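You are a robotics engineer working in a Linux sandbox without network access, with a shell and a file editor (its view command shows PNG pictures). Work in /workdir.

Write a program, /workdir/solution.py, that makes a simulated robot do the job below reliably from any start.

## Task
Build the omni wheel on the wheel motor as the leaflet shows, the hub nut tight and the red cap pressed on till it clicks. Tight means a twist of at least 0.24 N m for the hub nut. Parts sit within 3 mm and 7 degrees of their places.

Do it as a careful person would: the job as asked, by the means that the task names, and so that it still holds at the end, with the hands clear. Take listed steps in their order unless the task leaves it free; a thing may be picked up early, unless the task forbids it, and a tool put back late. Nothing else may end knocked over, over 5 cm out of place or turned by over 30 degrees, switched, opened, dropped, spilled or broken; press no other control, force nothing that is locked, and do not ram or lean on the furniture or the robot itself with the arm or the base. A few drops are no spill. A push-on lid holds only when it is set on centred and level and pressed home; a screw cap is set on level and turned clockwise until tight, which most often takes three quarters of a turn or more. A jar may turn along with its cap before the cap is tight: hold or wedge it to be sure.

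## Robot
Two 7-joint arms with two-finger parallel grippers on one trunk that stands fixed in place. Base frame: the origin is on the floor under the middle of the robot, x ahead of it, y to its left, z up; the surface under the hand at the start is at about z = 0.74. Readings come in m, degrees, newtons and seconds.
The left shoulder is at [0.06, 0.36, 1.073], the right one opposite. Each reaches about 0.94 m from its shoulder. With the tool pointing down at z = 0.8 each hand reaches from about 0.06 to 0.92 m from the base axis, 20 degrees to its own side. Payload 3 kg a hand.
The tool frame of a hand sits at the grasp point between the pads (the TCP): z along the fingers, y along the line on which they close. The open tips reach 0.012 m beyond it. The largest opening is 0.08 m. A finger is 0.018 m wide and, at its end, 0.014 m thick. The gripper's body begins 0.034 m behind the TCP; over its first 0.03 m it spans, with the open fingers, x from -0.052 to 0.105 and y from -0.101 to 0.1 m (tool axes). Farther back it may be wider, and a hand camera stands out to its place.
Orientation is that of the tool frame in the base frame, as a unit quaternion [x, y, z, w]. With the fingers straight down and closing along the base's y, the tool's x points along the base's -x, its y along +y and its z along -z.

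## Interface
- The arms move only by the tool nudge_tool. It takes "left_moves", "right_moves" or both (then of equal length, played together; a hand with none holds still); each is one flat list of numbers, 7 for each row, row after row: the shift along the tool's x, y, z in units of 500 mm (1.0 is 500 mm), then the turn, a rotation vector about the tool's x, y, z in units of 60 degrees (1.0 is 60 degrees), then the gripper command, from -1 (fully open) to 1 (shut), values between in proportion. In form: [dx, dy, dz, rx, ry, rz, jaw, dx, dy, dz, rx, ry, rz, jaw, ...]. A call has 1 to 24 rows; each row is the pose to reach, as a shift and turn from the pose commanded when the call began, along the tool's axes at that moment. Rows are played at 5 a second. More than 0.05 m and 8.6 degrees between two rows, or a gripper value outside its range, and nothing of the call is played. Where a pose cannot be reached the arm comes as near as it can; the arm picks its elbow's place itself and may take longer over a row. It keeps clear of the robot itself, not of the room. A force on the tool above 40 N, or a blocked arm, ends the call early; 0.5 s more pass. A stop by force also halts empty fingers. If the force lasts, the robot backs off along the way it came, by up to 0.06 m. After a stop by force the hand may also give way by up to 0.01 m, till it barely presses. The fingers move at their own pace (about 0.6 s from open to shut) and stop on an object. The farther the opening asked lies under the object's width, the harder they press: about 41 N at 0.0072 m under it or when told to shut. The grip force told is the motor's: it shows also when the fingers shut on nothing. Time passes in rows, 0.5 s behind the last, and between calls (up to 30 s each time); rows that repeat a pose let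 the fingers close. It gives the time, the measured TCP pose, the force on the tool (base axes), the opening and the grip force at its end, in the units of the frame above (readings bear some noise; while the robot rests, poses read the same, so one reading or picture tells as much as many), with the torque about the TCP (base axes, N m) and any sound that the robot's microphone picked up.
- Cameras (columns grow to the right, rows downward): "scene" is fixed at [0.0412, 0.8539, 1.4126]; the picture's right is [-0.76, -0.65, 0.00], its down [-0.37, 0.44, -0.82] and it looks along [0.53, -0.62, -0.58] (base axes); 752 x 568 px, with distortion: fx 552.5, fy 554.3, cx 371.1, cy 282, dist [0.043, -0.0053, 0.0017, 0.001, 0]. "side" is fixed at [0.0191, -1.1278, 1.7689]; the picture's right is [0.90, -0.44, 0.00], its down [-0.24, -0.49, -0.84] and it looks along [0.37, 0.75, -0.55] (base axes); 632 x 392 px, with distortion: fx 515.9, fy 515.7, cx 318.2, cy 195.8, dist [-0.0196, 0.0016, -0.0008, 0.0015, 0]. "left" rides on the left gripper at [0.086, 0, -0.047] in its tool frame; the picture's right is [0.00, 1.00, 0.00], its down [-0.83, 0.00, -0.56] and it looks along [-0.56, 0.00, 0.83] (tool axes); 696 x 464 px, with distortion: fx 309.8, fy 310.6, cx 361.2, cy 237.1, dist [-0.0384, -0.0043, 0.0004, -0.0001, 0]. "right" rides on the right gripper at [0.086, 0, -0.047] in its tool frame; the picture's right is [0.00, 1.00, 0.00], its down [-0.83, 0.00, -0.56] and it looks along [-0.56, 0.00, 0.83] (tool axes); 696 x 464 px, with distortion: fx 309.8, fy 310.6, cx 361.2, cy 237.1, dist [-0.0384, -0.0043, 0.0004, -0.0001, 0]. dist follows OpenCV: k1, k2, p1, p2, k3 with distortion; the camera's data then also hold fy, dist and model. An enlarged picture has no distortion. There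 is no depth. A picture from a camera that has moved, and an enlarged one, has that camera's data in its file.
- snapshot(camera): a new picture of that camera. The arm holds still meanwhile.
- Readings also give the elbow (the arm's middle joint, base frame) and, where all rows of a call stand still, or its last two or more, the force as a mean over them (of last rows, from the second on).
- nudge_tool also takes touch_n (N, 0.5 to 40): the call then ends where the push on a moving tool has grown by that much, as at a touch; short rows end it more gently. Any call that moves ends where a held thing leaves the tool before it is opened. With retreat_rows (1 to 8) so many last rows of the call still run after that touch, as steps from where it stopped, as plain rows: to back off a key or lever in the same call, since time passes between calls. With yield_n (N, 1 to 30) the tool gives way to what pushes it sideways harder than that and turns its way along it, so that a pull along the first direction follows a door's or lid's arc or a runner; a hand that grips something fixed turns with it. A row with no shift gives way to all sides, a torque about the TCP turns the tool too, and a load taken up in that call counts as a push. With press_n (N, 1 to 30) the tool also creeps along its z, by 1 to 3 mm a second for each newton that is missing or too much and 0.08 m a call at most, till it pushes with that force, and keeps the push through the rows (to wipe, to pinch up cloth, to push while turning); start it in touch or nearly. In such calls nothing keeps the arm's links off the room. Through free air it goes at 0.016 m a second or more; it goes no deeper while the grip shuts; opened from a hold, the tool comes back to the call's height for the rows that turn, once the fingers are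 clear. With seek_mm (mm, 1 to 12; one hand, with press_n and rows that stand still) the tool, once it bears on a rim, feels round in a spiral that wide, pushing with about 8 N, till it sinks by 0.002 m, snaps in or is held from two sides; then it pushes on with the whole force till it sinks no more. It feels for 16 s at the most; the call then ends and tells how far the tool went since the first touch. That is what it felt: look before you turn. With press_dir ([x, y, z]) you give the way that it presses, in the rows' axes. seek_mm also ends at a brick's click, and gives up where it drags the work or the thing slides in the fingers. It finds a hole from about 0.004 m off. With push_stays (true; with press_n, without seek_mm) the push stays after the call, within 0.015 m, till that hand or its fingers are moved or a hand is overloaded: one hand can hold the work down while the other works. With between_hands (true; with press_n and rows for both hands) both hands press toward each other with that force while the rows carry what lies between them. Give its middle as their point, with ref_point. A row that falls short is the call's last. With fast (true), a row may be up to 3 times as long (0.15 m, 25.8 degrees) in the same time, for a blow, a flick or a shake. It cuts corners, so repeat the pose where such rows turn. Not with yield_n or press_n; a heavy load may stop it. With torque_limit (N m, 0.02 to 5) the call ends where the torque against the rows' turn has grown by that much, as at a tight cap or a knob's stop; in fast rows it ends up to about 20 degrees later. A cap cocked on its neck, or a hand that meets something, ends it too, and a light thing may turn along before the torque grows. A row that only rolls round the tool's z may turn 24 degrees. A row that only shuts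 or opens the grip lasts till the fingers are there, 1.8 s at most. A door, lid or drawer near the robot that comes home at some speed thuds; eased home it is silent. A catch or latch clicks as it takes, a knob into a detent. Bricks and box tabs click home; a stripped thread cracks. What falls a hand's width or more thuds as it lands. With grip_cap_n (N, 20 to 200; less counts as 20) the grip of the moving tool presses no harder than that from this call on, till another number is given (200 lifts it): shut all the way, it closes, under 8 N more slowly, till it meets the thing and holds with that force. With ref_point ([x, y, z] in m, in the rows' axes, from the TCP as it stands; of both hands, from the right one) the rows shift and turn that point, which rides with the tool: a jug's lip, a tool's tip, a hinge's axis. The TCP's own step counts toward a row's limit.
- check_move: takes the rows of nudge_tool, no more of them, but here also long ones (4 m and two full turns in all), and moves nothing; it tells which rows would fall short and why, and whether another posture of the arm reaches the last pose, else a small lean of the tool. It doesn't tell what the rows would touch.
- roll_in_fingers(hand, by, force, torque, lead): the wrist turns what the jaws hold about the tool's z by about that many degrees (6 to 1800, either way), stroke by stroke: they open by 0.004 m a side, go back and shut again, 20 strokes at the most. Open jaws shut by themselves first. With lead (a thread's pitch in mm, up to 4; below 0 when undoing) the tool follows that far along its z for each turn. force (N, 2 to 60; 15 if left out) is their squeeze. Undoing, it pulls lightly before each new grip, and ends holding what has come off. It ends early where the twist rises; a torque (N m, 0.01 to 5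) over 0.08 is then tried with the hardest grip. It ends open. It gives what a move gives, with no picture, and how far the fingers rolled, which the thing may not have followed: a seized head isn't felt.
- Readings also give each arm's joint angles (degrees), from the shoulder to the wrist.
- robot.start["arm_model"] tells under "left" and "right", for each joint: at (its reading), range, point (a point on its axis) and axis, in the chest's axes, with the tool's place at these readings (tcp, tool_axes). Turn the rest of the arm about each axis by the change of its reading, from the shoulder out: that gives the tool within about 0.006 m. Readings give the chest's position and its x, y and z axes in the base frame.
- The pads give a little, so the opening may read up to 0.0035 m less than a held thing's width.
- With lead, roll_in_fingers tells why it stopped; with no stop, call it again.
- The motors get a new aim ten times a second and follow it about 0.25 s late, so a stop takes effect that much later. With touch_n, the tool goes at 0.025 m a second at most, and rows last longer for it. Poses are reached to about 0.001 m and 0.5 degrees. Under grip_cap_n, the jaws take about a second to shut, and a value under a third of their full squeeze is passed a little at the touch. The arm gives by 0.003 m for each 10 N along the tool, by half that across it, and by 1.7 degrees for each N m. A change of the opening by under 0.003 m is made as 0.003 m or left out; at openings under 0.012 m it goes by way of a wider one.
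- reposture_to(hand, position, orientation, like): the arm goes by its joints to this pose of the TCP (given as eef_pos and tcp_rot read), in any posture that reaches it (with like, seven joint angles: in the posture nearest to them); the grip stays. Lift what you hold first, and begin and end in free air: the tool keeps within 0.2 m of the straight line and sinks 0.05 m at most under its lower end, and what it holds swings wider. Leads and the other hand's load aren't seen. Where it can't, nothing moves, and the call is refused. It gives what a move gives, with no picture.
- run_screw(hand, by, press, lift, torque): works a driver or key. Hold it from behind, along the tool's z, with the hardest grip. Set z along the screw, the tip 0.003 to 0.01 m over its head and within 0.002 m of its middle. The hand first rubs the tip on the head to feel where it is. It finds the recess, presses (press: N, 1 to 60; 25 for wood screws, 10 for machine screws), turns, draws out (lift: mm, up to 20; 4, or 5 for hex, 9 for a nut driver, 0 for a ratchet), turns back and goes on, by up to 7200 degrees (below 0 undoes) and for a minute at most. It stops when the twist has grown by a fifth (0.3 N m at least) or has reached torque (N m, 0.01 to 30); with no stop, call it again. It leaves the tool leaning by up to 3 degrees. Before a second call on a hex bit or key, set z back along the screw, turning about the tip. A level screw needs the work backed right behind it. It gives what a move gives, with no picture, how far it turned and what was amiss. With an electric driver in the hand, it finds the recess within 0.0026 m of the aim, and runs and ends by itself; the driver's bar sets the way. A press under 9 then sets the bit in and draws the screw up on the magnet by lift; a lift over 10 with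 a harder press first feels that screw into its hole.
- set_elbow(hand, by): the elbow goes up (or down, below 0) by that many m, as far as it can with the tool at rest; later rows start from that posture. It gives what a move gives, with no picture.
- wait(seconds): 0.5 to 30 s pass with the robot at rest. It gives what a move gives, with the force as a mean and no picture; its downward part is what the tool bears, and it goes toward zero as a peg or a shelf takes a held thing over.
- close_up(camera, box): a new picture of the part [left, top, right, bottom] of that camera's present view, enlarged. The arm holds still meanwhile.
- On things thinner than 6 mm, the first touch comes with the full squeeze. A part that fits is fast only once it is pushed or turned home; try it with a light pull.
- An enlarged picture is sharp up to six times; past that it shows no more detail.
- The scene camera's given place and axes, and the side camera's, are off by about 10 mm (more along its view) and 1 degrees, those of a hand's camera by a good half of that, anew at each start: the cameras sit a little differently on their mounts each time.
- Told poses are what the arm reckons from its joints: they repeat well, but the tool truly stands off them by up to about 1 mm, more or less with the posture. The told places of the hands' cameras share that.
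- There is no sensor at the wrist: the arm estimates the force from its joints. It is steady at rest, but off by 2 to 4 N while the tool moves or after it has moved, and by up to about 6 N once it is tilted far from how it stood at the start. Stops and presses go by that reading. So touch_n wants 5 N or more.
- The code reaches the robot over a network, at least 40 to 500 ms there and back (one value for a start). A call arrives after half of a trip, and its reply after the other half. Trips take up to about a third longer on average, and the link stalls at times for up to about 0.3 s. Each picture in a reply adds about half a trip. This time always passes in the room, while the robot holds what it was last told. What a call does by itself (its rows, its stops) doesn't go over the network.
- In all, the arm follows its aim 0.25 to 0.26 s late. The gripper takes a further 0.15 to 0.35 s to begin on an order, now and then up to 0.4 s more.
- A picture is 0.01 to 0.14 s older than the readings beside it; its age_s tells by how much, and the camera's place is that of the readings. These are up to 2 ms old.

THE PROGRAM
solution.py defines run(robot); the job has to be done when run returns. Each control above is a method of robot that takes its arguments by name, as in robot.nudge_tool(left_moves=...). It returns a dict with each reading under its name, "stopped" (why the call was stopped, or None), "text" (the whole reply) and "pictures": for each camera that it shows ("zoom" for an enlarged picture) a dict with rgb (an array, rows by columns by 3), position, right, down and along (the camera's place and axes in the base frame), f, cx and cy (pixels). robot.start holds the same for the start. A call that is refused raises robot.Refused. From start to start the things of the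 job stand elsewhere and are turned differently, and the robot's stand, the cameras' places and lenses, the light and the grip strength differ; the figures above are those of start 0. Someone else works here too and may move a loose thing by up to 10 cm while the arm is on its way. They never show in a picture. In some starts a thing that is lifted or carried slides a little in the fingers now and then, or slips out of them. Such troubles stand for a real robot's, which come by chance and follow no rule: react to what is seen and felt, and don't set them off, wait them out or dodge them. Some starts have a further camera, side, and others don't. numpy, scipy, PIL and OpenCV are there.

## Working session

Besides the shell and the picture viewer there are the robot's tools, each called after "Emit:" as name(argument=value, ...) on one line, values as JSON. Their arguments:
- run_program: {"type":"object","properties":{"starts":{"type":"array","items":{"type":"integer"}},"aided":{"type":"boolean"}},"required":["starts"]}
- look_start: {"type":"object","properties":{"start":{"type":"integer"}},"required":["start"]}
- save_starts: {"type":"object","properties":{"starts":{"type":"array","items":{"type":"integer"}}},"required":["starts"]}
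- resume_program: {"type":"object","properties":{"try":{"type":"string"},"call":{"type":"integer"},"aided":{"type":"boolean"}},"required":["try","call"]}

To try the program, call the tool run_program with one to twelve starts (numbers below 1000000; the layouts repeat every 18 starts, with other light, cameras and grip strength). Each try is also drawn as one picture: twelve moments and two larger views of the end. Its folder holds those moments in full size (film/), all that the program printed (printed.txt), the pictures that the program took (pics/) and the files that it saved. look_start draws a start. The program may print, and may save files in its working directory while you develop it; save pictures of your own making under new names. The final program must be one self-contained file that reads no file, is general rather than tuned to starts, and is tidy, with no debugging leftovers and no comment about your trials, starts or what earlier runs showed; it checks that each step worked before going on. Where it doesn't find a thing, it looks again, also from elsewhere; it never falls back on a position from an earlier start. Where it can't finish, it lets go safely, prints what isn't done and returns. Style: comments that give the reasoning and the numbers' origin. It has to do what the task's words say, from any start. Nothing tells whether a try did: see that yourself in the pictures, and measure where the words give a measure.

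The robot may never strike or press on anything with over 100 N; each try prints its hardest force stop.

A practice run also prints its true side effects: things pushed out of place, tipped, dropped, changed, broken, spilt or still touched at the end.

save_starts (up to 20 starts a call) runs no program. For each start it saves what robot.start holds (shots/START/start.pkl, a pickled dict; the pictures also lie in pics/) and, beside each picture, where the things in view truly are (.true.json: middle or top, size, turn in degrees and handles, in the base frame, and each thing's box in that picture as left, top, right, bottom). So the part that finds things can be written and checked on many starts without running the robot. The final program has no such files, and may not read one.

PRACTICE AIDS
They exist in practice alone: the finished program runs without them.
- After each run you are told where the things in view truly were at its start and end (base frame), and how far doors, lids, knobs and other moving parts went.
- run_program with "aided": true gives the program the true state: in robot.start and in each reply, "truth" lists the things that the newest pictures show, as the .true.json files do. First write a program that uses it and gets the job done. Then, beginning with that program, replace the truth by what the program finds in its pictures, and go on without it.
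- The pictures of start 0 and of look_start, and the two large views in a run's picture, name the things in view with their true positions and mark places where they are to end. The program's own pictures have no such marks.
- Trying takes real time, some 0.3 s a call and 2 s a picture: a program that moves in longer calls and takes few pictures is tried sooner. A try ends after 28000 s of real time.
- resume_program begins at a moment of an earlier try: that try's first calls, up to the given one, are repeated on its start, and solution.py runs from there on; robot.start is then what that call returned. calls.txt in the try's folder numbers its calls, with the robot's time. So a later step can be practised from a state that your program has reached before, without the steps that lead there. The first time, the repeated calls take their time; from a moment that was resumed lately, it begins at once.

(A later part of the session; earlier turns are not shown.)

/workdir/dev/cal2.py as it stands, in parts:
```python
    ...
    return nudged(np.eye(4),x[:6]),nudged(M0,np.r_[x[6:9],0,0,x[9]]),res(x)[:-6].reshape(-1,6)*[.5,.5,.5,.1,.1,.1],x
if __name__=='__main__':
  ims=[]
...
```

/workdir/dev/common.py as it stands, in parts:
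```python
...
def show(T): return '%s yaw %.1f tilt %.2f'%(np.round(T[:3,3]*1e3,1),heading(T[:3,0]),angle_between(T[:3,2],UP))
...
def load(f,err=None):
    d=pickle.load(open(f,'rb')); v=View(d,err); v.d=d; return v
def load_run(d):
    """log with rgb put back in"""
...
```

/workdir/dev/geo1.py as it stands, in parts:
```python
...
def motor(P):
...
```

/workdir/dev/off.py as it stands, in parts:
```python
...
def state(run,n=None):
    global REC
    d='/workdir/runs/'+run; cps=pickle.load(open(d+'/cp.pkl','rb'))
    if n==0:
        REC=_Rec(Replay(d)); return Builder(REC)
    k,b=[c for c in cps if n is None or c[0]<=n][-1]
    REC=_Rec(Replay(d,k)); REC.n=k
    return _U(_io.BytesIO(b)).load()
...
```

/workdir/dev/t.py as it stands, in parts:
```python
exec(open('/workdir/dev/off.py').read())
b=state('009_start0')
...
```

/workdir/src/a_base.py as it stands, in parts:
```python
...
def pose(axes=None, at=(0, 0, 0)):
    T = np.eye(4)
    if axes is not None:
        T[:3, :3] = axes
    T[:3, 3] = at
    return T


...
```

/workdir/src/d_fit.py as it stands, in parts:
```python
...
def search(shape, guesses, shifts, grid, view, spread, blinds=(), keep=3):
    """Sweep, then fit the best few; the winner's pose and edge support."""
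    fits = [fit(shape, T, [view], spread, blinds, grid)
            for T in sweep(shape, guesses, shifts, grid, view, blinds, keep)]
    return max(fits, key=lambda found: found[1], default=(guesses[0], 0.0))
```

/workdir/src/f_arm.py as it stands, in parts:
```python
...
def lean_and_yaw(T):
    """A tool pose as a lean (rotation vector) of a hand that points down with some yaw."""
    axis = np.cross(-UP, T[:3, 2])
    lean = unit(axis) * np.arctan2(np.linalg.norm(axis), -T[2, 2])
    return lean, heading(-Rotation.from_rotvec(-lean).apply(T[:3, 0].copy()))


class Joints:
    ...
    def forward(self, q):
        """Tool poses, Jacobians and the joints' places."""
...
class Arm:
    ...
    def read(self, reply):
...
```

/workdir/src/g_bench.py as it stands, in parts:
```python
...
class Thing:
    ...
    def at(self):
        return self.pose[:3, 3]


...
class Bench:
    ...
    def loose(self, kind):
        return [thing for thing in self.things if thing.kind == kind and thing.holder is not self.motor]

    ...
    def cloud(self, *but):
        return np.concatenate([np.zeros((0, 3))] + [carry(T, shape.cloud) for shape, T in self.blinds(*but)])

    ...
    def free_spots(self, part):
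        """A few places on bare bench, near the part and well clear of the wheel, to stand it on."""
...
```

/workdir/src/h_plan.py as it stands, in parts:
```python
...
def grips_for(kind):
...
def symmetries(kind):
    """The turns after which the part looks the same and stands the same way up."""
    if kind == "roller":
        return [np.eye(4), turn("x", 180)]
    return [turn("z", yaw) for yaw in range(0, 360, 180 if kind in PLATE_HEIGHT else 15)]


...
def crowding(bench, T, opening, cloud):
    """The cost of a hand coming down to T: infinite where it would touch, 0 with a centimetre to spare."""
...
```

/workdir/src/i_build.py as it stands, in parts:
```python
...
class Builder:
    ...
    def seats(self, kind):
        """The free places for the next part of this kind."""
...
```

```bash
cd /workdir; for d in runs/016_*; do echo "== $d"; grep -E "TROUBLE|RECOVER|AFTER|NOPLAN|RETRY|pressed|set down|real|left the tool|thud" $d/notes.txt | cut -c1-210; done
```

```text
== runs/016_start0
47 72s   set down nut 0.7004677687153515 [500.  153.1 740.1] y-45.0 t0.0
65 99s   set down cap -1.54114932898608 [540.  311.5 740.1] y-75.0 t0.0
87 130s NOPLAN dowel
106 164s   set down dowel 28.642371791793074 [ 460.  -248.3  740.1] y30.0 t0.0
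113 178s TROUBLE the dowel isn't where it was
114 180s RECOVER left None 0.0259 [ 461.7 -249.7  805.4] y-165.5 t163.8
120 190s real 170 cpu 25 {'nudge_tool': [60, 79.3], 'snapshot': [7, 8.8], 'close_up': [25, 27.1], 'check_move': [15, 10.7], 'wait': [13, 12.0]}
== runs/016_start1
46 63s   set down nut 2.2217591397766245 [ 420.  -163.7  738.6] y-105.0 t0.0
346 447s NOPLAN roller
349 451s TROUBLE no hand can take the roller
350 452s RECOVER right None 0.08 [ 535.3 -195.4 1094. ] y19.9 t160.1
391 492s AFTER [] 2
391 492s real 500 cpu 41 {'nudge_tool': [205, 297.0], 'snapshot': [15, 13.2], 'close_up': [78, 68.6], 'check_move': [46, 35.2], 'wait': [47, 38.2]}
== runs/016_start2
82 130s TROUBLE the fingers shut to 0 mm on the blue plate
83 131s RECOVER left None 0.0 [484.1 208.1 754.4] y30.1 t179.7
89 137s AFTER [('blue plate', array([0.566, 0.265, 0.74 ]))] 1
355 566s NOPLAN roller
358 570s TROUBLE no hand can take the roller
359 572s RECOVER right None 0.08 [ 456.7 -156.1 1092.9] y158.7 t160.1
394 612s AFTER [] 1
394 612s real 578 cpu 41 {'nudge_tool': [216, 370.3], 'snapshot': [15, 15.3], 'close_up': [77, 83.4], 'check_move': [36, 22.4], 'wait': [50, 42.1]}
== runs/016_start3
46 72s   set down spacer 2.4718527470775076 [380.  -80.9 738. ] y-90.0 t0.0
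64 102s   set down nut 2.9183024559965576 [ 380.  -176.5  738. ] y-120.0 t0.0
199 293s NOPLAN roller
202 301s TROUBLE no hand can take the roller
203 303s RECOVER right None 0.08 [ 541.2 -219.7 1091.3] y-25.2 t160.0
237 345s AFTER [('motor', array([0.566, 0.041, 0.74 ]))] 9
237 345s real 331 cpu 31 {'nudge_tool': [117, 170.6], 'snapshot': [16, 20.9], 'close_up': [42, 49.5], 'check_move': [37, 35.7], 'wait': [25, 20.5]}
== runs/016_start4
46 71s   set down cap -0.6901573558248941 [460.  106.2 739.7] y-105.0 t0.0
342 514s NOPLAN roller
345 518s TROUBLE no hand can take the roller
346 520s RECOVER right None 0.0797 [ 456.1 -177.6 1110.5] y155.1 t160.4
384 557s AFTER [] 2
384 557s real 533 cpu 42 {'nudge_tool': [209, 328.2], 'snapshot': [15, 15.3], 'close_up': [76, 78.8], 'check_move': [37, 26.0], 'wait': [47, 39.3]}
== runs/016_start5
47 65s   set down cap 1.6577908656216778 [ 380.  -108.4  737.2] y-75.0 t0.0
341 467s NOPLAN roller
344 470s TROUBLE no hand can take the roller
345 471s RECOVER right None 0.08 [ 547.6  -74.8 1100.2] y-11.1 t160.0
383 510s AFTER [] 2
383 510s real 523 cpu 41 {'nudge_tool': [205, 327.4], 'snapshot': [15, 14.5], 'close_up': [77, 76.8], 'check_move': [39, 25.8], 'wait': [47, 35.6]}
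== runs/016_start6
220 326s TROUBLE the white plate isn't where it was
221 327s RECOVER left None 0.0148 [401.5 479.7 803.8] y-151.3 t179.6
227 332s AFTER [('white plate', array([0.389, 0.512, 0.74 ]))] 1
237 347s    TEXT heard: thud | stopped in row 9 (left hand): the held thing left the tool; the commanded pose is now the measured one
237 347s TROUBLE the left arm stopped on its way: stopped in row 9 (left hand): the held thing left the tool; the commanded pose is now the measured one
238 348s RECOVER left white plate 0.0 [471.2 415.5 934.1] y-179.0 t179.7
244 353s AFTER [('white plate', array([0.424, 0.453, 0.74 ]))] 1
426 609s NOPLAN nut
442 632s   set down nut 1.13530342088497 [380.    9.5 739.6] y0.0 t0.0
444 635s NOPLAN nut
460 658s   set down nut 1.0944316374935648 [380.  -70.5 739.6] y-135.0 t0.0
462 661s NOPLAN nut
478 683s   set down nut 1.2790919806096035 [ 380.  -150.5  739.6] y-105.0 t0.0
480 686s NOPLAN nut
497 716s   set down nut 0.9460205877158678 [380.  -30.5 739.6] y105.0 t0.0
499 719s real 660 cpu 50 {'nudge_tool': [291, 435.7], 'snapshot': [9, 9.4], 'close_up': [97, 89.7], 'check_move': [34, 21.2], 'wait': [68, 48.9]}
== runs/016_start7
33 43s real 58 cpu 14 {'nudge_tool': [9, 15.1], 'snapshot': [4, 4.2], 'close_up': [13, 15.0], 'check_move': [5, 2.9], 'wait': [2, 1.1]}
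```

```bash
cd /workdir; cat > dev/why.py <<'E'
exec(open('/workdir/dev/off.py').read())
def why(run,n,kind):
    b=state(run,n); bench=b.bench; parts=bench.loose(kind); goals=b.seats(kind) 
    print('=====',run,kind,'motor',bench.motor.at.round(3),'leaflet',[show(t.pose) for t in bench.loose('leaflet')])
    for grip in grips_for(kind)[:1 if kind=='nut' else None]:
        for part in parts[:4]:
            print(' pick',part.at.round(3),'d %.0f'%(np.linalg.norm((part.at-bench.motor.at)[:2])*1e3),[(round(lean_and_yaw(part.pose@S@grip.tool)[1]),round(float(c),1)) for S in symmetries(kind) if (c:=crowding(bench,part.pose@S@grip.tool,grip.opening,bench.cloud(part)))<9])
        for g in goals:
            print(' place',(g[:3,3]-bench.motor.at).round(3),[(round(lean_and_yaw(g@S@grip.tool)[1]),round(float(c),1)) for S in symmetries(kind) if (c:=crowding(bench,g@S@grip.tool,grip.width+.005,bench.cloud(parts[0])))<9])
    log=load_run('/workdir/runs/'+run); k=REC.n+1
    while k<=n:
        if log[k][0]=='check_move': print('  ',list(log[k][1])[0][:5],log[k][2]['text'][:330].replace('\n',' | '))
        k+=1
if __name__=='__main__':
    a=sys.argv[1:]
    for i in range(0,len(a),3): why(a[i],int(a[i+1]),a[i+2])
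E
python3 dev/why.py 016_start1 346 roller 016_start2 355 roller 016_start4 342 roller 016_start5 341 roller 016_start0 87 dowel 016_start6 426 nut 016_start7 33 cap 016_start3 199 roller | cut -c1-400
```

```text
===== 016_start1 roller motor [ 0.615 -0.01   0.74 ] leaflet ['[845.  -13.4 746.9] yaw -0.4 tilt 0.47']
 pick [ 0.632 -0.219  0.76 ] d 210 [(88, 0.0), (-92, 0.0)]
 pick [ 0.633 -0.177  0.76 ] d 168 [(88, 0.0)]
 place [0.001 0.062 0.083] [(-91, 0.0)]
 place [-0.053  0.032  0.083] [(-31, 0.0)]
   right right hand would fall short: row 15, 16, 17, 18, 19, 20, 21, 22, 23, 24 (row 15: joint 7 at its end (1 is at the shoulder); short by 0.016 m and 112.0 degrees; another posture of the arm reaches the last pose)
   right right hand would fall short: row 4, 5, 6, 7, 8, 9, 10, 11, 12, 13, 14, 15, 16, 17, 18, 19, 20, 21, 22, 23, 24 (row 4: joint 7 at its end (1 is at the shoulder); short by 0.013 m and 98.0 degrees; another posture of the arm reaches the last pose)
   right right hand would fall short: row 15, 16, 17, 18, 19, 20, 21, 22, 23, 24 (row 15: joint 7 at its end (1 is at the shoulder); short by 0.015 m and 111.0 degrees; another posture of the arm reaches the last pose)
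   right right hand would fall short: row 4, 5, 6, 7, 8, 9, 10, 11, 12 (row 4: joint 7 at its end (1 is at the shoulder); short by 0.013 m and 98.0 degrees; another posture of the arm reaches the last pose)
   right right hand would fall short: row 14, 15, 16, 17, 18 (row 14: joint 7 at its end (1 is at the shoulder); short by 0.019 m and 116.0 degrees; another posture of the arm reaches the last pose)
   right right hand would fall short: row 14, 15, 16, 17, 18 (row 14: joint 7 at its end (1 is at the shoulder); short by 0.016 m and 115.0 degrees; another posture of the arm reaches the last pose)
===== 016_start2 roller motor [0.666 0.14  0.741] leaflet ['[896.1 162.8 739.1] yaw 3.7 tilt 0.34']
 pick [ 0.586 -0.168  0.76 ] d 318 [(94, 0.0), (-86, 0.0)]
 place [ 0.054 -0.031  0.083] [(150, 0.0)]
   left_ left hand would fall short: row 16, 17, 18, 19, 20, 21, 22, 23, 24 (row 16: joint 7 at its end (1 is at the shoulder); short by 0.012 m and 69.0 degrees; another posture of the arm reaches the last pose)
===== 016_start4 roller motor [0.664 0.041 0.74 ] leaflet ['[893.2 -18.3 735.4] yaw 3.3 tilt 0.26']
 pick [ 0.706 -0.35   0.76 ] d 393 [(97, 0.0), (-83, 0.0)]
 pick [ 0.697 -0.267  0.76 ] d 309 [(97, 0.0), (-83, 0.0)]
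 place [0.053 0.032 0.083] [(-149, 0.0)]
 place [-0.001  0.062  0.083] [(-89, 0.0)]
   right right hand would fall short: row 15, 16, 17, 18, 19, 20, 21, 22, 23, 24 (row 15: joint 7 at its end (1 is at the shoulder); short by 0.015 m and 70.0 degrees; another posture of the arm reaches the last pose)
   right right hand would fall short: row 15, 16, 17, 18, 19, 20, 21, 22, 23, 24 (row 15: joint 7 at its end (1 is at the shoulder); short by 0.013 m and 74.0 degrees; another posture of the arm reaches the last pose)
   right right hand would fall short: row 17, 18, 19, 20, 21, 22, 23, 24 (row 17: joint 7 at its end (1 is at the shoulder); short by 0.019 m and 78.0 degrees; another posture of the arm reaches the last pose)
   right right hand would fall short: row 17, 18, 19, 20, 21, 22, 23, 24 (row 17: joint 7 at its end (1 is at the shoulder); short by 0.016 m and 81.0 degrees; another posture of the arm reaches the last pose)
===== 016_start5 roller motor [0.614 0.042 0.739] leaflet ['[863.4 -16.5 749.3] yaw -0.4 tilt 0.19']
 pick [ 0.585 -0.064  0.759] d 110 []
 pick [ 0.519 -0.049  0.759] d 131 []
 place [0.054 0.031 0.083] [(-150, 0.0)]
 place [-0.054  0.031  0.083] [(-30, 0.0)]
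===== 016_start0 dowel motor [0.715 0.189 0.739] leaflet ['[917.3 187.9 744.3] yaw -0.5 tilt 0.17']
 pick [ 0.819 -0.048  0.772] d 259 [(91, 0.0), (106, 0.0), (121, 0.0), (136, 0.0), (151, 0.0), (166, 0.0), (-179, 0.0), (-164, 0.0), (-149, 0.0), (-134, 0.0), (-119, 0.0), (-104, 0.0), (-89, 0.0), (-74, 0.0), (-59, 0.0), (-44, 0.0), (-29, 0.0), (-14, 0.0), (1, 0.0), (16, 0.0), (31, 0.0), (46, 0.0), (61, 0.0), (76, 0.0)]
 place [-0.     0.019  0.07 ] [(90, 0.0), (105, 0.0), (120, 0.1), (135, 0.3), (45, 0.3), (60, 0.0), (75, 0.0)]
 pick [ 0.819 -0.048  0.772] d 259 [(91, 0.0), (106, 0.0), (121, 0.0), (136, 0.0), (151, 0.0), (166, 0.0), (-179, 0.1), (-164, 0.0), (-149, 0.0), (-134, 0.0), (-119, 0.0), (-104, 0.0), (-89, 0.0), (-74, 0.0), (-59, 0.0), (-44, 0.0), (-29, 0.0), (-14, 0.0), (1, 0.0), (16, 0.0), (31, 0.0), (46, 0.0), (61, 0.0), (76, 0.0)]
 place [-0.     0.019  0.07 ] [(-135, 0.3), (-120, 0.0), (-105, 0.0), (-90, 0.0), (-75, 0.0), (-60, 0.1), (-45, 0.3)]
===== 016_start6 nut motor [0.565 0.19  0.74 ] leaflet ['[794.9 170.3 738.9] yaw -0.5 tilt 0.33']
 pick [0.447 0.09  0.738] d 155 [(0, 0.6), (15, 0.2), (30, 0.0), (45, 0.0), (60, 0.0), (75, 0.4)]
 place [-0.     0.     0.096] []
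===== 016_start7 cap motor [0.715 0.041 0.741] leaflet ['[953.6  15.4 731.6] yaw 4.2 tilt 0.09']
 pick [0.824 0.053 0.74 ] d 109 [(45, 0.0), (60, 0.0), (135, 0.0), (150, 0.0), (165, 0.0), (180, 0.0), (-165, 0.0), (-150, 0.0), (-135, 0.0), (-120, 0.0), (-45, 0.0), (-30, 0.0)]
 place [0.    0.    0.128] [(90, 0.0), (105, 0.0), (120, 0.0), (135, 0.0), (150, 0.0), (165, 0.0), (-180, 0.0), (-165, 0.0), (-150, 0.0), (-135, 0.0), (-120, 0.0), (-105, 0.0), (-90, 0.0), (-75, 0.0), (-60, 0.0), (-45, 0.0), (-30, 0.0), (-15, 0.0), (0, 0.0), (15, 0.0), (30, 0.0), (45, 0.0), (60, 0.0), (75, 0.0)]
 pick [0.824 0.053 0.74 ] d 109 [(0, 0.0), (15, 0.0), (30, 0.0), (45, 0.0), (60, 0.0), (75, 0.0), (-60, 0.0), (-45, 0.0), (-30, 0.0), (-15, 0.0)]
 place [0.    0.    0.128] [(90, 0.0), (105, 0.0), (120, 0.0), (135, 0.0), (150, 0.0), (165, 0.0), (-180, 0.0), (-165, 0.0), (-150, 0.0), (-135, 0.0), (-120, 0.0), (-105, 0.0), (-90, 0.0), (-75, 0.0), (-60, 0.0), (-45, 0.0), (-30, 0.0), (-15, 0.0), (0, 0.0), (15, 0.0), (30, 0.0), (45, 0.0), (60, 0.0), (75, 0.0)]
 pick [0.824 0.053 0.74 ] d 109 [(0, 0.0), (15, 0.0), (30, 0.0), (45, 0.0), (60, 0.0), (75, 0.0), (-75, 0.6), (-60, 0.0), (-45, 0.0), (-30, 0.0), (-15, 0.0)]
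 place [0.    0.    0.128] [(90, 0.0), (105, 0.0), (120, 0.0), (135, 0.0), (150, 0.0), (165, 0.0), (-180, 0.0), (-165, 0.0), (-150, 0.0), (-135, 0.0), (-120, 0.0), (-105, 0.0), (-90, 0.0), (-75, 0.0), (-60, 0.0), (-45, 0.0), (-30, 0.0), (-15, 0.0), (0, 0.0), (15, 0.0), (30, 0.0), (45, 0.0), (60, 0.0), (75, 0.0)]
   left_ every row is in reach
===== 016_start3 roller motor [0.565 0.04  0.74 ] leaflet ['[815.5  97.8 741.6] yaw -1.6 tilt 0.25']
 pick [ 0.592 -0.346  0.76 ] d 386 [(98, 0.0), (-82, 0.0)]
 pick [ 0.518 -0.314  0.76 ] d 357 [(98, 0.0), (-82, 0.0)]
 pick [ 0.586 -0.304  0.76 ] d 345 [(98, 0.0), (-82, 0.0)]
 pick [ 0.58  -0.263  0.76 ] d 303 [(98, 0.0), (-82, 0.0)]
 place [0.031 0.054 0.061] [(-120, 0.3)]
 place [-0.031  0.054  0.061] [(-60, 0.4)]
 place [-0.062  0.     0.061] [(0, 0.3)]
   right right hand would fall short: row 5, 6, 7, 8, 9, 10, 11, 12, 13, 14, 15, 16, 17, 18, 19, 20, 21, 22, 23, 24 (row 5: joint 7 at its end (1 is at the shoulder); short by 0.01 m and 51.0 degrees; another posture of the arm reaches the last pose)
   right right hand would fall short: row 18, 19, 20, 21, 22, 23, 24 (row 18: joint 7 at its end (1 is at the shoulder); short by 0.008 m and 66.0 degrees; another posture of the arm reaches the last pose)
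   right right hand would fall short: row 18, 19, 20, 21, 22, 23, 24 (row 18: joint 7 at its end (1 is at the shoulder); short by 0.01 m and 66.0 degrees; another posture of the arm reaches the last pose)
   right right hand would fall short: row 18, 19, 20, 21, 22, 23, 24 (row 18: joint 2, 7 at its end (1 is at the shoulder); short by 0.012 m and 66.0 degrees; another posture of the arm reaches the last pose)
   right right hand would fall short: row 5, 6, 7, 8, 9, 10, 11, 12, 13, 14, 15, 16, 17, 18, 19, 20, 21, 22, 23, 24 (row 5: joint 2, 7 at its end (1 is at the shoulder); short by 0.007 m and 43.0 degrees; another posture of the arm reaches the last pose)
   right right hand would fall short: row 5, 6, 7, 8, 9, 10, 11, 12, 13, 14, 15, 16, 17, 18, 19, 20, 21, 22, 23, 24 (row 5: joint 2, 7 at its end (1 is at the shoulder); short by 0.012 m and 57.0 degrees; another posture of the arm reaches the last pose)
   right right hand would fall short: row 5, 6, 7, 8, 9, 10, 11, 12, 13, 14, 15, 16, 17, 18, 19, 20, 21, 22, 23, 24 (row 5: joint 2, 7 at its end (1 is at the shoulder); short by 0.011 m and 54.0 degrees; another posture of the arm reaches the last pose)
   right right hand would fall short: row 18, 19, 20, 21, 22, 23, 24 (row 18: joint 2, 7 at its end (1 is at the shoulder); short by 0.008 m and 66.0 degrees; another posture of the arm reaches the last pose)
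   right right hand would fall short: row 18, 19, 20, 21, 22, 23, 24 (row 18: joint 2, 7 at its end (1 is at the shoulder); short by 0.009 m and 66.0 degrees; another posture of the arm reaches the last pose)
   right right hand would fall short: row 18, 19, 20, 21, 22, 23, 24 (row 18: joint 7 at its end (1 is at the shoulder); short by 0.009 m and 66.0 degrees; another posture of the arm reaches the last pose)
   right right hand would fall short: row 18, 19, 20, 21, 22, 23, 24 (row 18: joint 2, 7 at its end (1 is at the shoulder); short by 0.01 m and 66.0 degrees; another posture of the arm reaches the last pose)
   right right hand would fall short: row 5, 6, 7, 8, 9, 10, 11, 12, 13, 14, 15, 16, 17, 18, 19, 20, 21, 22, 23, 24 (row 5: joint 7 at its end (1 is at the shoulder); short by 0.008 m and 51.0 degrees; another posture of the arm reaches the last pose)
```

```bash
cd /workdir; cat > dev/t.py <<'E'
exec(open('/workdir/dev/off.py').read())
log=load_run('/workdir/runs/016_start3'); st=log[0][2]
for s in ('left','right'):
    m=st['arm_model'][s]; print(s,'range',m['range']); 
b=state('016_start3',199)
for arm in b.bench.arms:
    T,J,P=arm.joints.forward(np.zeros((1,7))); print(arm.side,'zero posture\n',P[0].round(3).tolist(),'\n',J[0][3:].T.round(2).tolist(),T[0].round(2).tolist())
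# joints against yaw over all runs
for side in ('left','right'):
    rows=[]
    for d in sorted(glob.glob('/workdir/runs/016_*')):
        for n,kw,r in pickle.load(open(d+'/log.pkl','rb')):
            if n=='nudge_tool' and 'touch_n' in kw and side+'_moves' in kw:
                T=pose(Rotation.from_quat(r[side+'_tcp_rot']).as_matrix(),r[side+'_eef_pos']); l,y=lean_and_yaw(T)
                if np.linalg.norm(l)<.1: rows.append([y,*(T[:2,3]*1000),*r[side+'_joint angles']])
    rows=np.array(rows); rows=rows[np.argsort(rows[:,-1])]; print(side); print(rows[np.r_[0:3,3:len(rows)-3:max(len(rows)//9,1),-3:0]].round().astype(int))
E
python3 dev/t.py
```

```text
left range [[-164.0, 164.0], [-99.0, 99.0], [-164.0, 164.0], [6.0, 174.0], [-164.0, 164.0], [-33.0, 179.0], [-209.0, 119.0]]
right range [[-164.0, 164.0], [-99.0, 99.0], [-164.0, 164.0], [6.0, 174.0], [-164.0, 164.0], [-33.0, 179.0], [-209.0, 119.0]]
left zero posture
 [[0.06, 0.36, 1.073], [0.06, 0.36, 1.073], [0.06, 0.36, 1.389], [0.142, 0.36, 1.389], [0.06, 0.36, 1.773], [0.06, 0.36, 1.773], [-0.028, 0.36, 1.88]] 
 [[0.0, 0.0, -1.0], [0.0, 1.0, 0.0], [0.0, 0.0, -1.0], [0.0, 1.0, 0.0], [-0.0, 0.0, -1.0], [0.0, 1.0, 0.0], [-0.0, -0.0, -1.0]] [[1.0, 0.0, 0.0, -0.03], [-0.0, 1.0, 0.0, 0.36], [-0.0, -0.0, 1.0, 1.98], [0.0, 0.0, 0.0, 1.0]]
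right zero posture
 [[0.06, -0.36, 1.073], [0.06, -0.36, 1.073], [0.06, -0.36, 1.389], [0.142, -0.36, 1.389], [0.06, -0.36, 1.773], [0.06, -0.36, 1.773], [-0.028, -0.36, 1.88]] 
 [[0.0, 0.0, 1.0], [0.0, 1.0, 0.0], [-0.0, 0.0, 1.0], [-0.0, 1.0, 0.0], [-0.0, 0.0, 1.0], [-0.0, 1.0, 0.0], [-0.0, -0.0, 1.0]] [[1.0, -0.0, -0.0, -0.03], [0.0, 1.0, -0.0, -0.36], [0.0, 0.0, 1.0, 1.98], [0.0, 0.0, 0.0, 1.0]]
left
[[ 179  628  188   -9   34   26  116  -25   36 -148]
 [ 180  727  139  -16   58   45   86  -47   56 -138]
 [-135  380    9  -92  -34  147  135   52   24 -125]
 [-135  380  -70  -87  -41  145  124   49   30 -114]
 [-120  696  193  -19   48   38  100  -40   47  -82]
 [ -91  624  208   -7   40   21  116  -29   28  -56]
 [-120  380 -177   46   43   13  107  -18   32  -48]
 [ -90  665 -115   18   74   38   57  -42   61  -37]
 [ -87  501  -88   30   41   16  107  -19   34  -29]
 [ -86  580  -83    8   57   40   91  -45   49  -21]
 [ -60  684  108  -12   49   40   96  -39   50  -16]
 [ -75  380 -107   36   37   17  122  -25   22   -2]
 [  30  446   89  -93  -40  136  134   63   30   22]
 [   0  703   40   22   47    6   84   -6   50   30]
 [   0  603  139    0   32   22  118  -20   34   36]
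 [  30  611  109    0   32   24  115  -22   38   69]]
right
[[-119  694   95   10   77   54   53  -56   72 -188]
 [-150  670   21   28   46    5   84   -5   49 -175]
 [-180  677   41   11   57   30   76  -31   55 -132]
 [ 180  678  -10    4   53   33   85  -34   52 -132]
 [  87  629 -261   28   36  -17  119   20   28  -91]
 [  90  616  -75   44   33  -18  110   16   40  -74]
 [  97  634 -316  -33   42   36  118  -43   34  -64]
 [  97  702 -309  -47   68   61   99  -70   59  -56]
 [  97  686 -184  -36   70   62   97  -71   60  -45]
 [  77  499 -130   10   27   14  136  -21   19  -34]
 [  59  533  137   20   49   31   93  -32   46    6]
 [  20  471  192   44   51   10   91  -13   39   41]
 [ -28  609   70    0   57   50   88  -49   58   92]
 [ -59  582   44   35   39    3  102   -2   38   98]
 [ -58  582   93   32   45   10   92  -10   45  105]]
```

```bash
cd /workdir; cat > dev/stat.py <<'E'
import sys,glob,re,numpy as np,collections
np.set_printoptions(suppress=True,linewidth=200,precision=2)
D=collections.defaultdict(list)
def vec(s): return [float(x) for x in s.split()]
for pat in sys.argv[1:]:
  for d in sorted(glob.glob('/workdir/runs/'+pat)):
    kind='?'
    for l in open(d+'/notes.txt'):
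        w=d.split('/')[-1].replace('_start','/')+':'+l.split(' ')[0]
        if m:=re.search(r' plan (.*) (left|right) ',l): kind=m[1]
        elif m:=re.search(r' (hold) ([\d.]+) \[(.*?)\]',l): D[m[1],kind].append((w,[float(m[2])]+vec(m[3])))
        elif m:=re.search(r' (seated) \D*([\d.]+) \[(.*?)\]',l): D[m[1],kind].append((w,[float(m[2])]+vec(m[3])))
        elif m:=re.search(r'  (in) \D*?\[(.*?)\]',l): D[m[1],kind].append((w,vec(m[2])))
        elif m:=re.search(r'  (grip) ([\d.]+) ([\d.]+) ',l): D[m[1],kind].append((w,[float(m[2]),float(m[3])]))
        elif m:=re.search(r'  (confirm) ([\d.]+) .*moved \[(.*?)\]',l): D[m[1],kind].append((w,[float(m[2])]+vec(m[3])))
        elif m:=re.search(r'  (holder) ([\d.]+) ',l): D[m[1],kind].append((w,[float(m[2])]))
        elif m:=re.search(r'  (wheel) (\D*) ([\d.]+) ',l): D[m[1],m[2]].append((w,[float(m[3])]))
for k in sorted(D):
    a=np.array([v for _,v in D[k]]); print('%-8s%-13s%3d'%(*k,len(a)),'min',a.min(0),'max',a.max(0),D[k][a[:,0].argmin()][0])
E
python3 dev/stat.py '016_*'; cat > dev/t.py <<'E'
exec(open('/workdir/dev/off.py').read())
b=state('016_start6',426); print([(t.kind,show(t.pose)) for t in b.bench.things if t.kind not in('roller',)], [show(s) for s in b.seats('nut')])
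b=state('016_start7',33); print([show(s) for s in b.bench.free_spots(b.bench.loose('cap')[0])])
E
python3 dev/t.py
```

```text
confirm blue plate     7 min [ 0.88 -1.6  -2.1  -0.4 ] max [ 0.94  0.7  -0.3   0.9 ] 016/5:96
confirm cap            3 min [ 0.68 -1.   -2.1  -1.4 ] max [ 0.77  0.7  -0.7   0.4 ] 016/0:56
confirm dowel         15 min [ 0.07 -0.1  -0.1  -0.1 ] max [ 0.98  6.6   2.7  -0.  ] 016/0:113
confirm nut            7 min [ 0.79 -1.9  -3.2   0.8 ] max [ 0.84  0.7  -0.    2.2 ] 016/0:38
confirm orange plate   1 min [ 0.95 -1.3  -0.6  -0.2 ] max [ 0.95 -1.3  -0.6  -0.2 ] 016/6:390
confirm roller        56 min [ 0.48  0.   -0.3  -0.1 ] max [0.81 0.1  0.2  0.1 ] 016/5:116
confirm spacer         2 min [ 0.99 -2.1  -2.5   2.  ] max [ 1.  -1.   0.1  2.8] 016/6:410
confirm white plate    7 min [ 0.07 -1.3  -1.   -0.1 ] max [0.9 4.2 6.8 1. ] 016/6:220
grip    blue plate     7 min [ 0. 24.] max [ 9.  43.2] 016/2:82
grip    cap            3 min [20.8 28.4] max [21.3 42.9] 016/0:60
grip    dowel         14 min [ 6.9 23.8] max [ 7.3 43.1] 016/0:75
grip    nut            7 min [32.5 23.4] max [33.6 41. ] 016/1:41
grip    orange plate   1 min [ 7.8 30.7] max [ 7.8 30.7] 016/6:394
grip    roller        56 min [34.7 23.7] max [35.1 43.3] 016/2:117
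grip    spacer         2 min [26.5 23.8] max [27.3 31.1] 016/6:414
grip    white plate    6 min [ 8.6 27.9] max [ 9.  43.2] 016/2:240
hold    blue plate     6 min [ 0.74 -1.6  -0.2  -0.4  -0.1  -2.2  -0.1 ] max [ 0.9 -0.6  0.1  3.9  0.4 -0.1  0.1] 016/4:105
hold    cap            3 min [ 0.73 -2.2  -0.   -0.7  -0.1   2.   -0.1 ] max [ 0.82 -0.6   0.2   0.4   0.    2.8   0.1 ] 016/5:46
hold    dowel         14 min [ 0.68  0.1  -0.1  -1.   -0.5  -0.7  -0.2 ] max [0.95 0.9  0.2  0.5  0.1  0.2  0.1 ] 016/2:44
hold    nut            7 min [ 0.78 -0.5  -0.   -0.3  -0.2  -0.8  -0.1 ] max [ 0.89  0.2  -0.   -0.    0.1  -0.4   0.1 ] 016/6:441
hold    orange plate   1 min [ 0.83 -1.6  -0.2  -0.    0.1  -0.1  -0.2 ] max [ 0.83 -1.6  -0.2  -0.    0.1  -0.1  -0.2 ] 016/6:398
hold    roller        56 min [ 0.84 -0.7  -0.1  -0.7  -0.6  -0.1  -0.5 ] max [0.97 0.8  0.2  3.1  0.7  0.1  0.4 ] 016/5:333
hold    spacer         2 min [ 0.84 -0.1   0.   -0.1  -0.    0.1  -0.  ] max [ 0.93 -0.    0.1  -0.    0.1   0.1   0.1 ] 016/3:45
hold    white plate    5 min [ 0.81 -1.1  -0.1  -0.4  -0.2  -0.2  -0.1 ] max [ 0.87 -0.2   0.1   0.2   0.2  -0.    0.1 ] 016/2:244
holder  dowel         14 min [0.75] max [0.92] 016/0:97
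holder  roller        56 min [0.62] max [0.79] 016/2:276
in      blue plate     6 min [-0.5 -0.3  0.5] max [0.2 0.5 1.3] 016/5:108
in      dowel         13 min [-0.1 -0.3  0.4] max [0.6 0.5 1.9] 016/0:83
in      orange plate   1 min [0.2 0.3 5.4] max [0.2 0.3 5.4] 016/6:402
in      roller        56 min [-0.8 -1.1 -4.3] max [0.9 1.2 2.7] 016/1:185
in      spacer         1 min [0.3 0.1 1.9] max [0.3 0.1 1.9] 016/6:422
in      white plate    5 min [ 0.2 -0.4  0.4] max [0.4 0.6 6. ] 016/1:255
seated  blue plate     6 min [ 0.87  0.    0.    0.    0.1  -0.    0.  ] max [ 0.9  0.   0.   0.   0.1 -0.   0. ] 016/1:109
seated  dowel         13 min [ 0.72 -0.2  -0.2  -1.   -0.1  -0.8   0.  ] max [0.9 1.3 0.2 0.4 0.2 1.1 0. ] 016/1:89
seated  orange plate   1 min [ 0.88  0.   -0.   -0.    0.   -0.    0.  ] max [ 0.88  0.   -0.   -0.    0.   -0.    0.  ] 016/6:406
seated  roller        56 min [ 0.56 -1.5  -1.4  -2.   -2.2  -0.9   0.  ] max [0.87 1.9  0.3  1.9  1.2  1.   0.  ] 016/5:301
seated  spacer         1 min [ 0.  0.  0.  0. -0.  0. -0.] max [ 0.  0.  0.  0. -0.  0. -0.] 016/6:426
seated  white plate    5 min [ 0.82 -0.3  -0.    0.   -1.1   0.   -0.2 ] max [ 0.89 -0.   -0.    0.4  -0.    1.5  -0.  ] 016/2:252
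wheel   blue plate    77 min [0.79] max [0.94] 016/1:189
wheel   motor         32 min [0.76] max [0.92] 016/3:120
wheel   orange plate   3 min [0.79] max [0.89] 016/6:426
wheel   white plate   52 min [0.33] max [0.91] 016/1:273
[('motor', '[564.9 190.  740.3] yaw 90.0 tilt 0.06'), ('leaflet', '[794.9 170.3 738.9] yaw -0.5 tilt 0.33'), ('block', '[ 751.4 -127.8  739.7] yaw 65.4 tilt 0.18'), ('rack', '[ 536.1 -107.3  741.1] yaw 2.6 tilt 0.05'), ('nut', '[446.5  89.5 738.3] yaw 0.1 tilt 0.08'), ('cap', '[714.  216.3 738.8] yaw -0.0 tilt 0.04'), ('dowel', '[565.1 211.8 801.4] yaw 119.8 tilt 0.07'), ('dowel', '[564.9 168.4 801.4] yaw -120.0 tilt 0.13'), ('blue plate', '[564.9 190.1 785.7] yaw -91.8 tilt 0.03'), ('white plate', '[564.9 190.1 796.4] yaw -89.1 tilt 0.02'), ('orange plate', '[564.8 190.  826.2] yaw -89.4 tilt 0.11'), ('spacer', '[564.9 190.1 830.2] yaw -75.1 tilt 0.08')] ['[564.8 190.1 836.2] yaw 90.0 tilt 0.06']
['[500.   52.8 740.5] yaw 0.0 tilt 0.00', '[500.  132.8 740.5] yaw 0.0 tilt 0.00', '[460.   92.8 740.5] yaw 0.0 tilt 0.00', '[460.  132.8 740.5] yaw 0.0 tilt 0.00']
```

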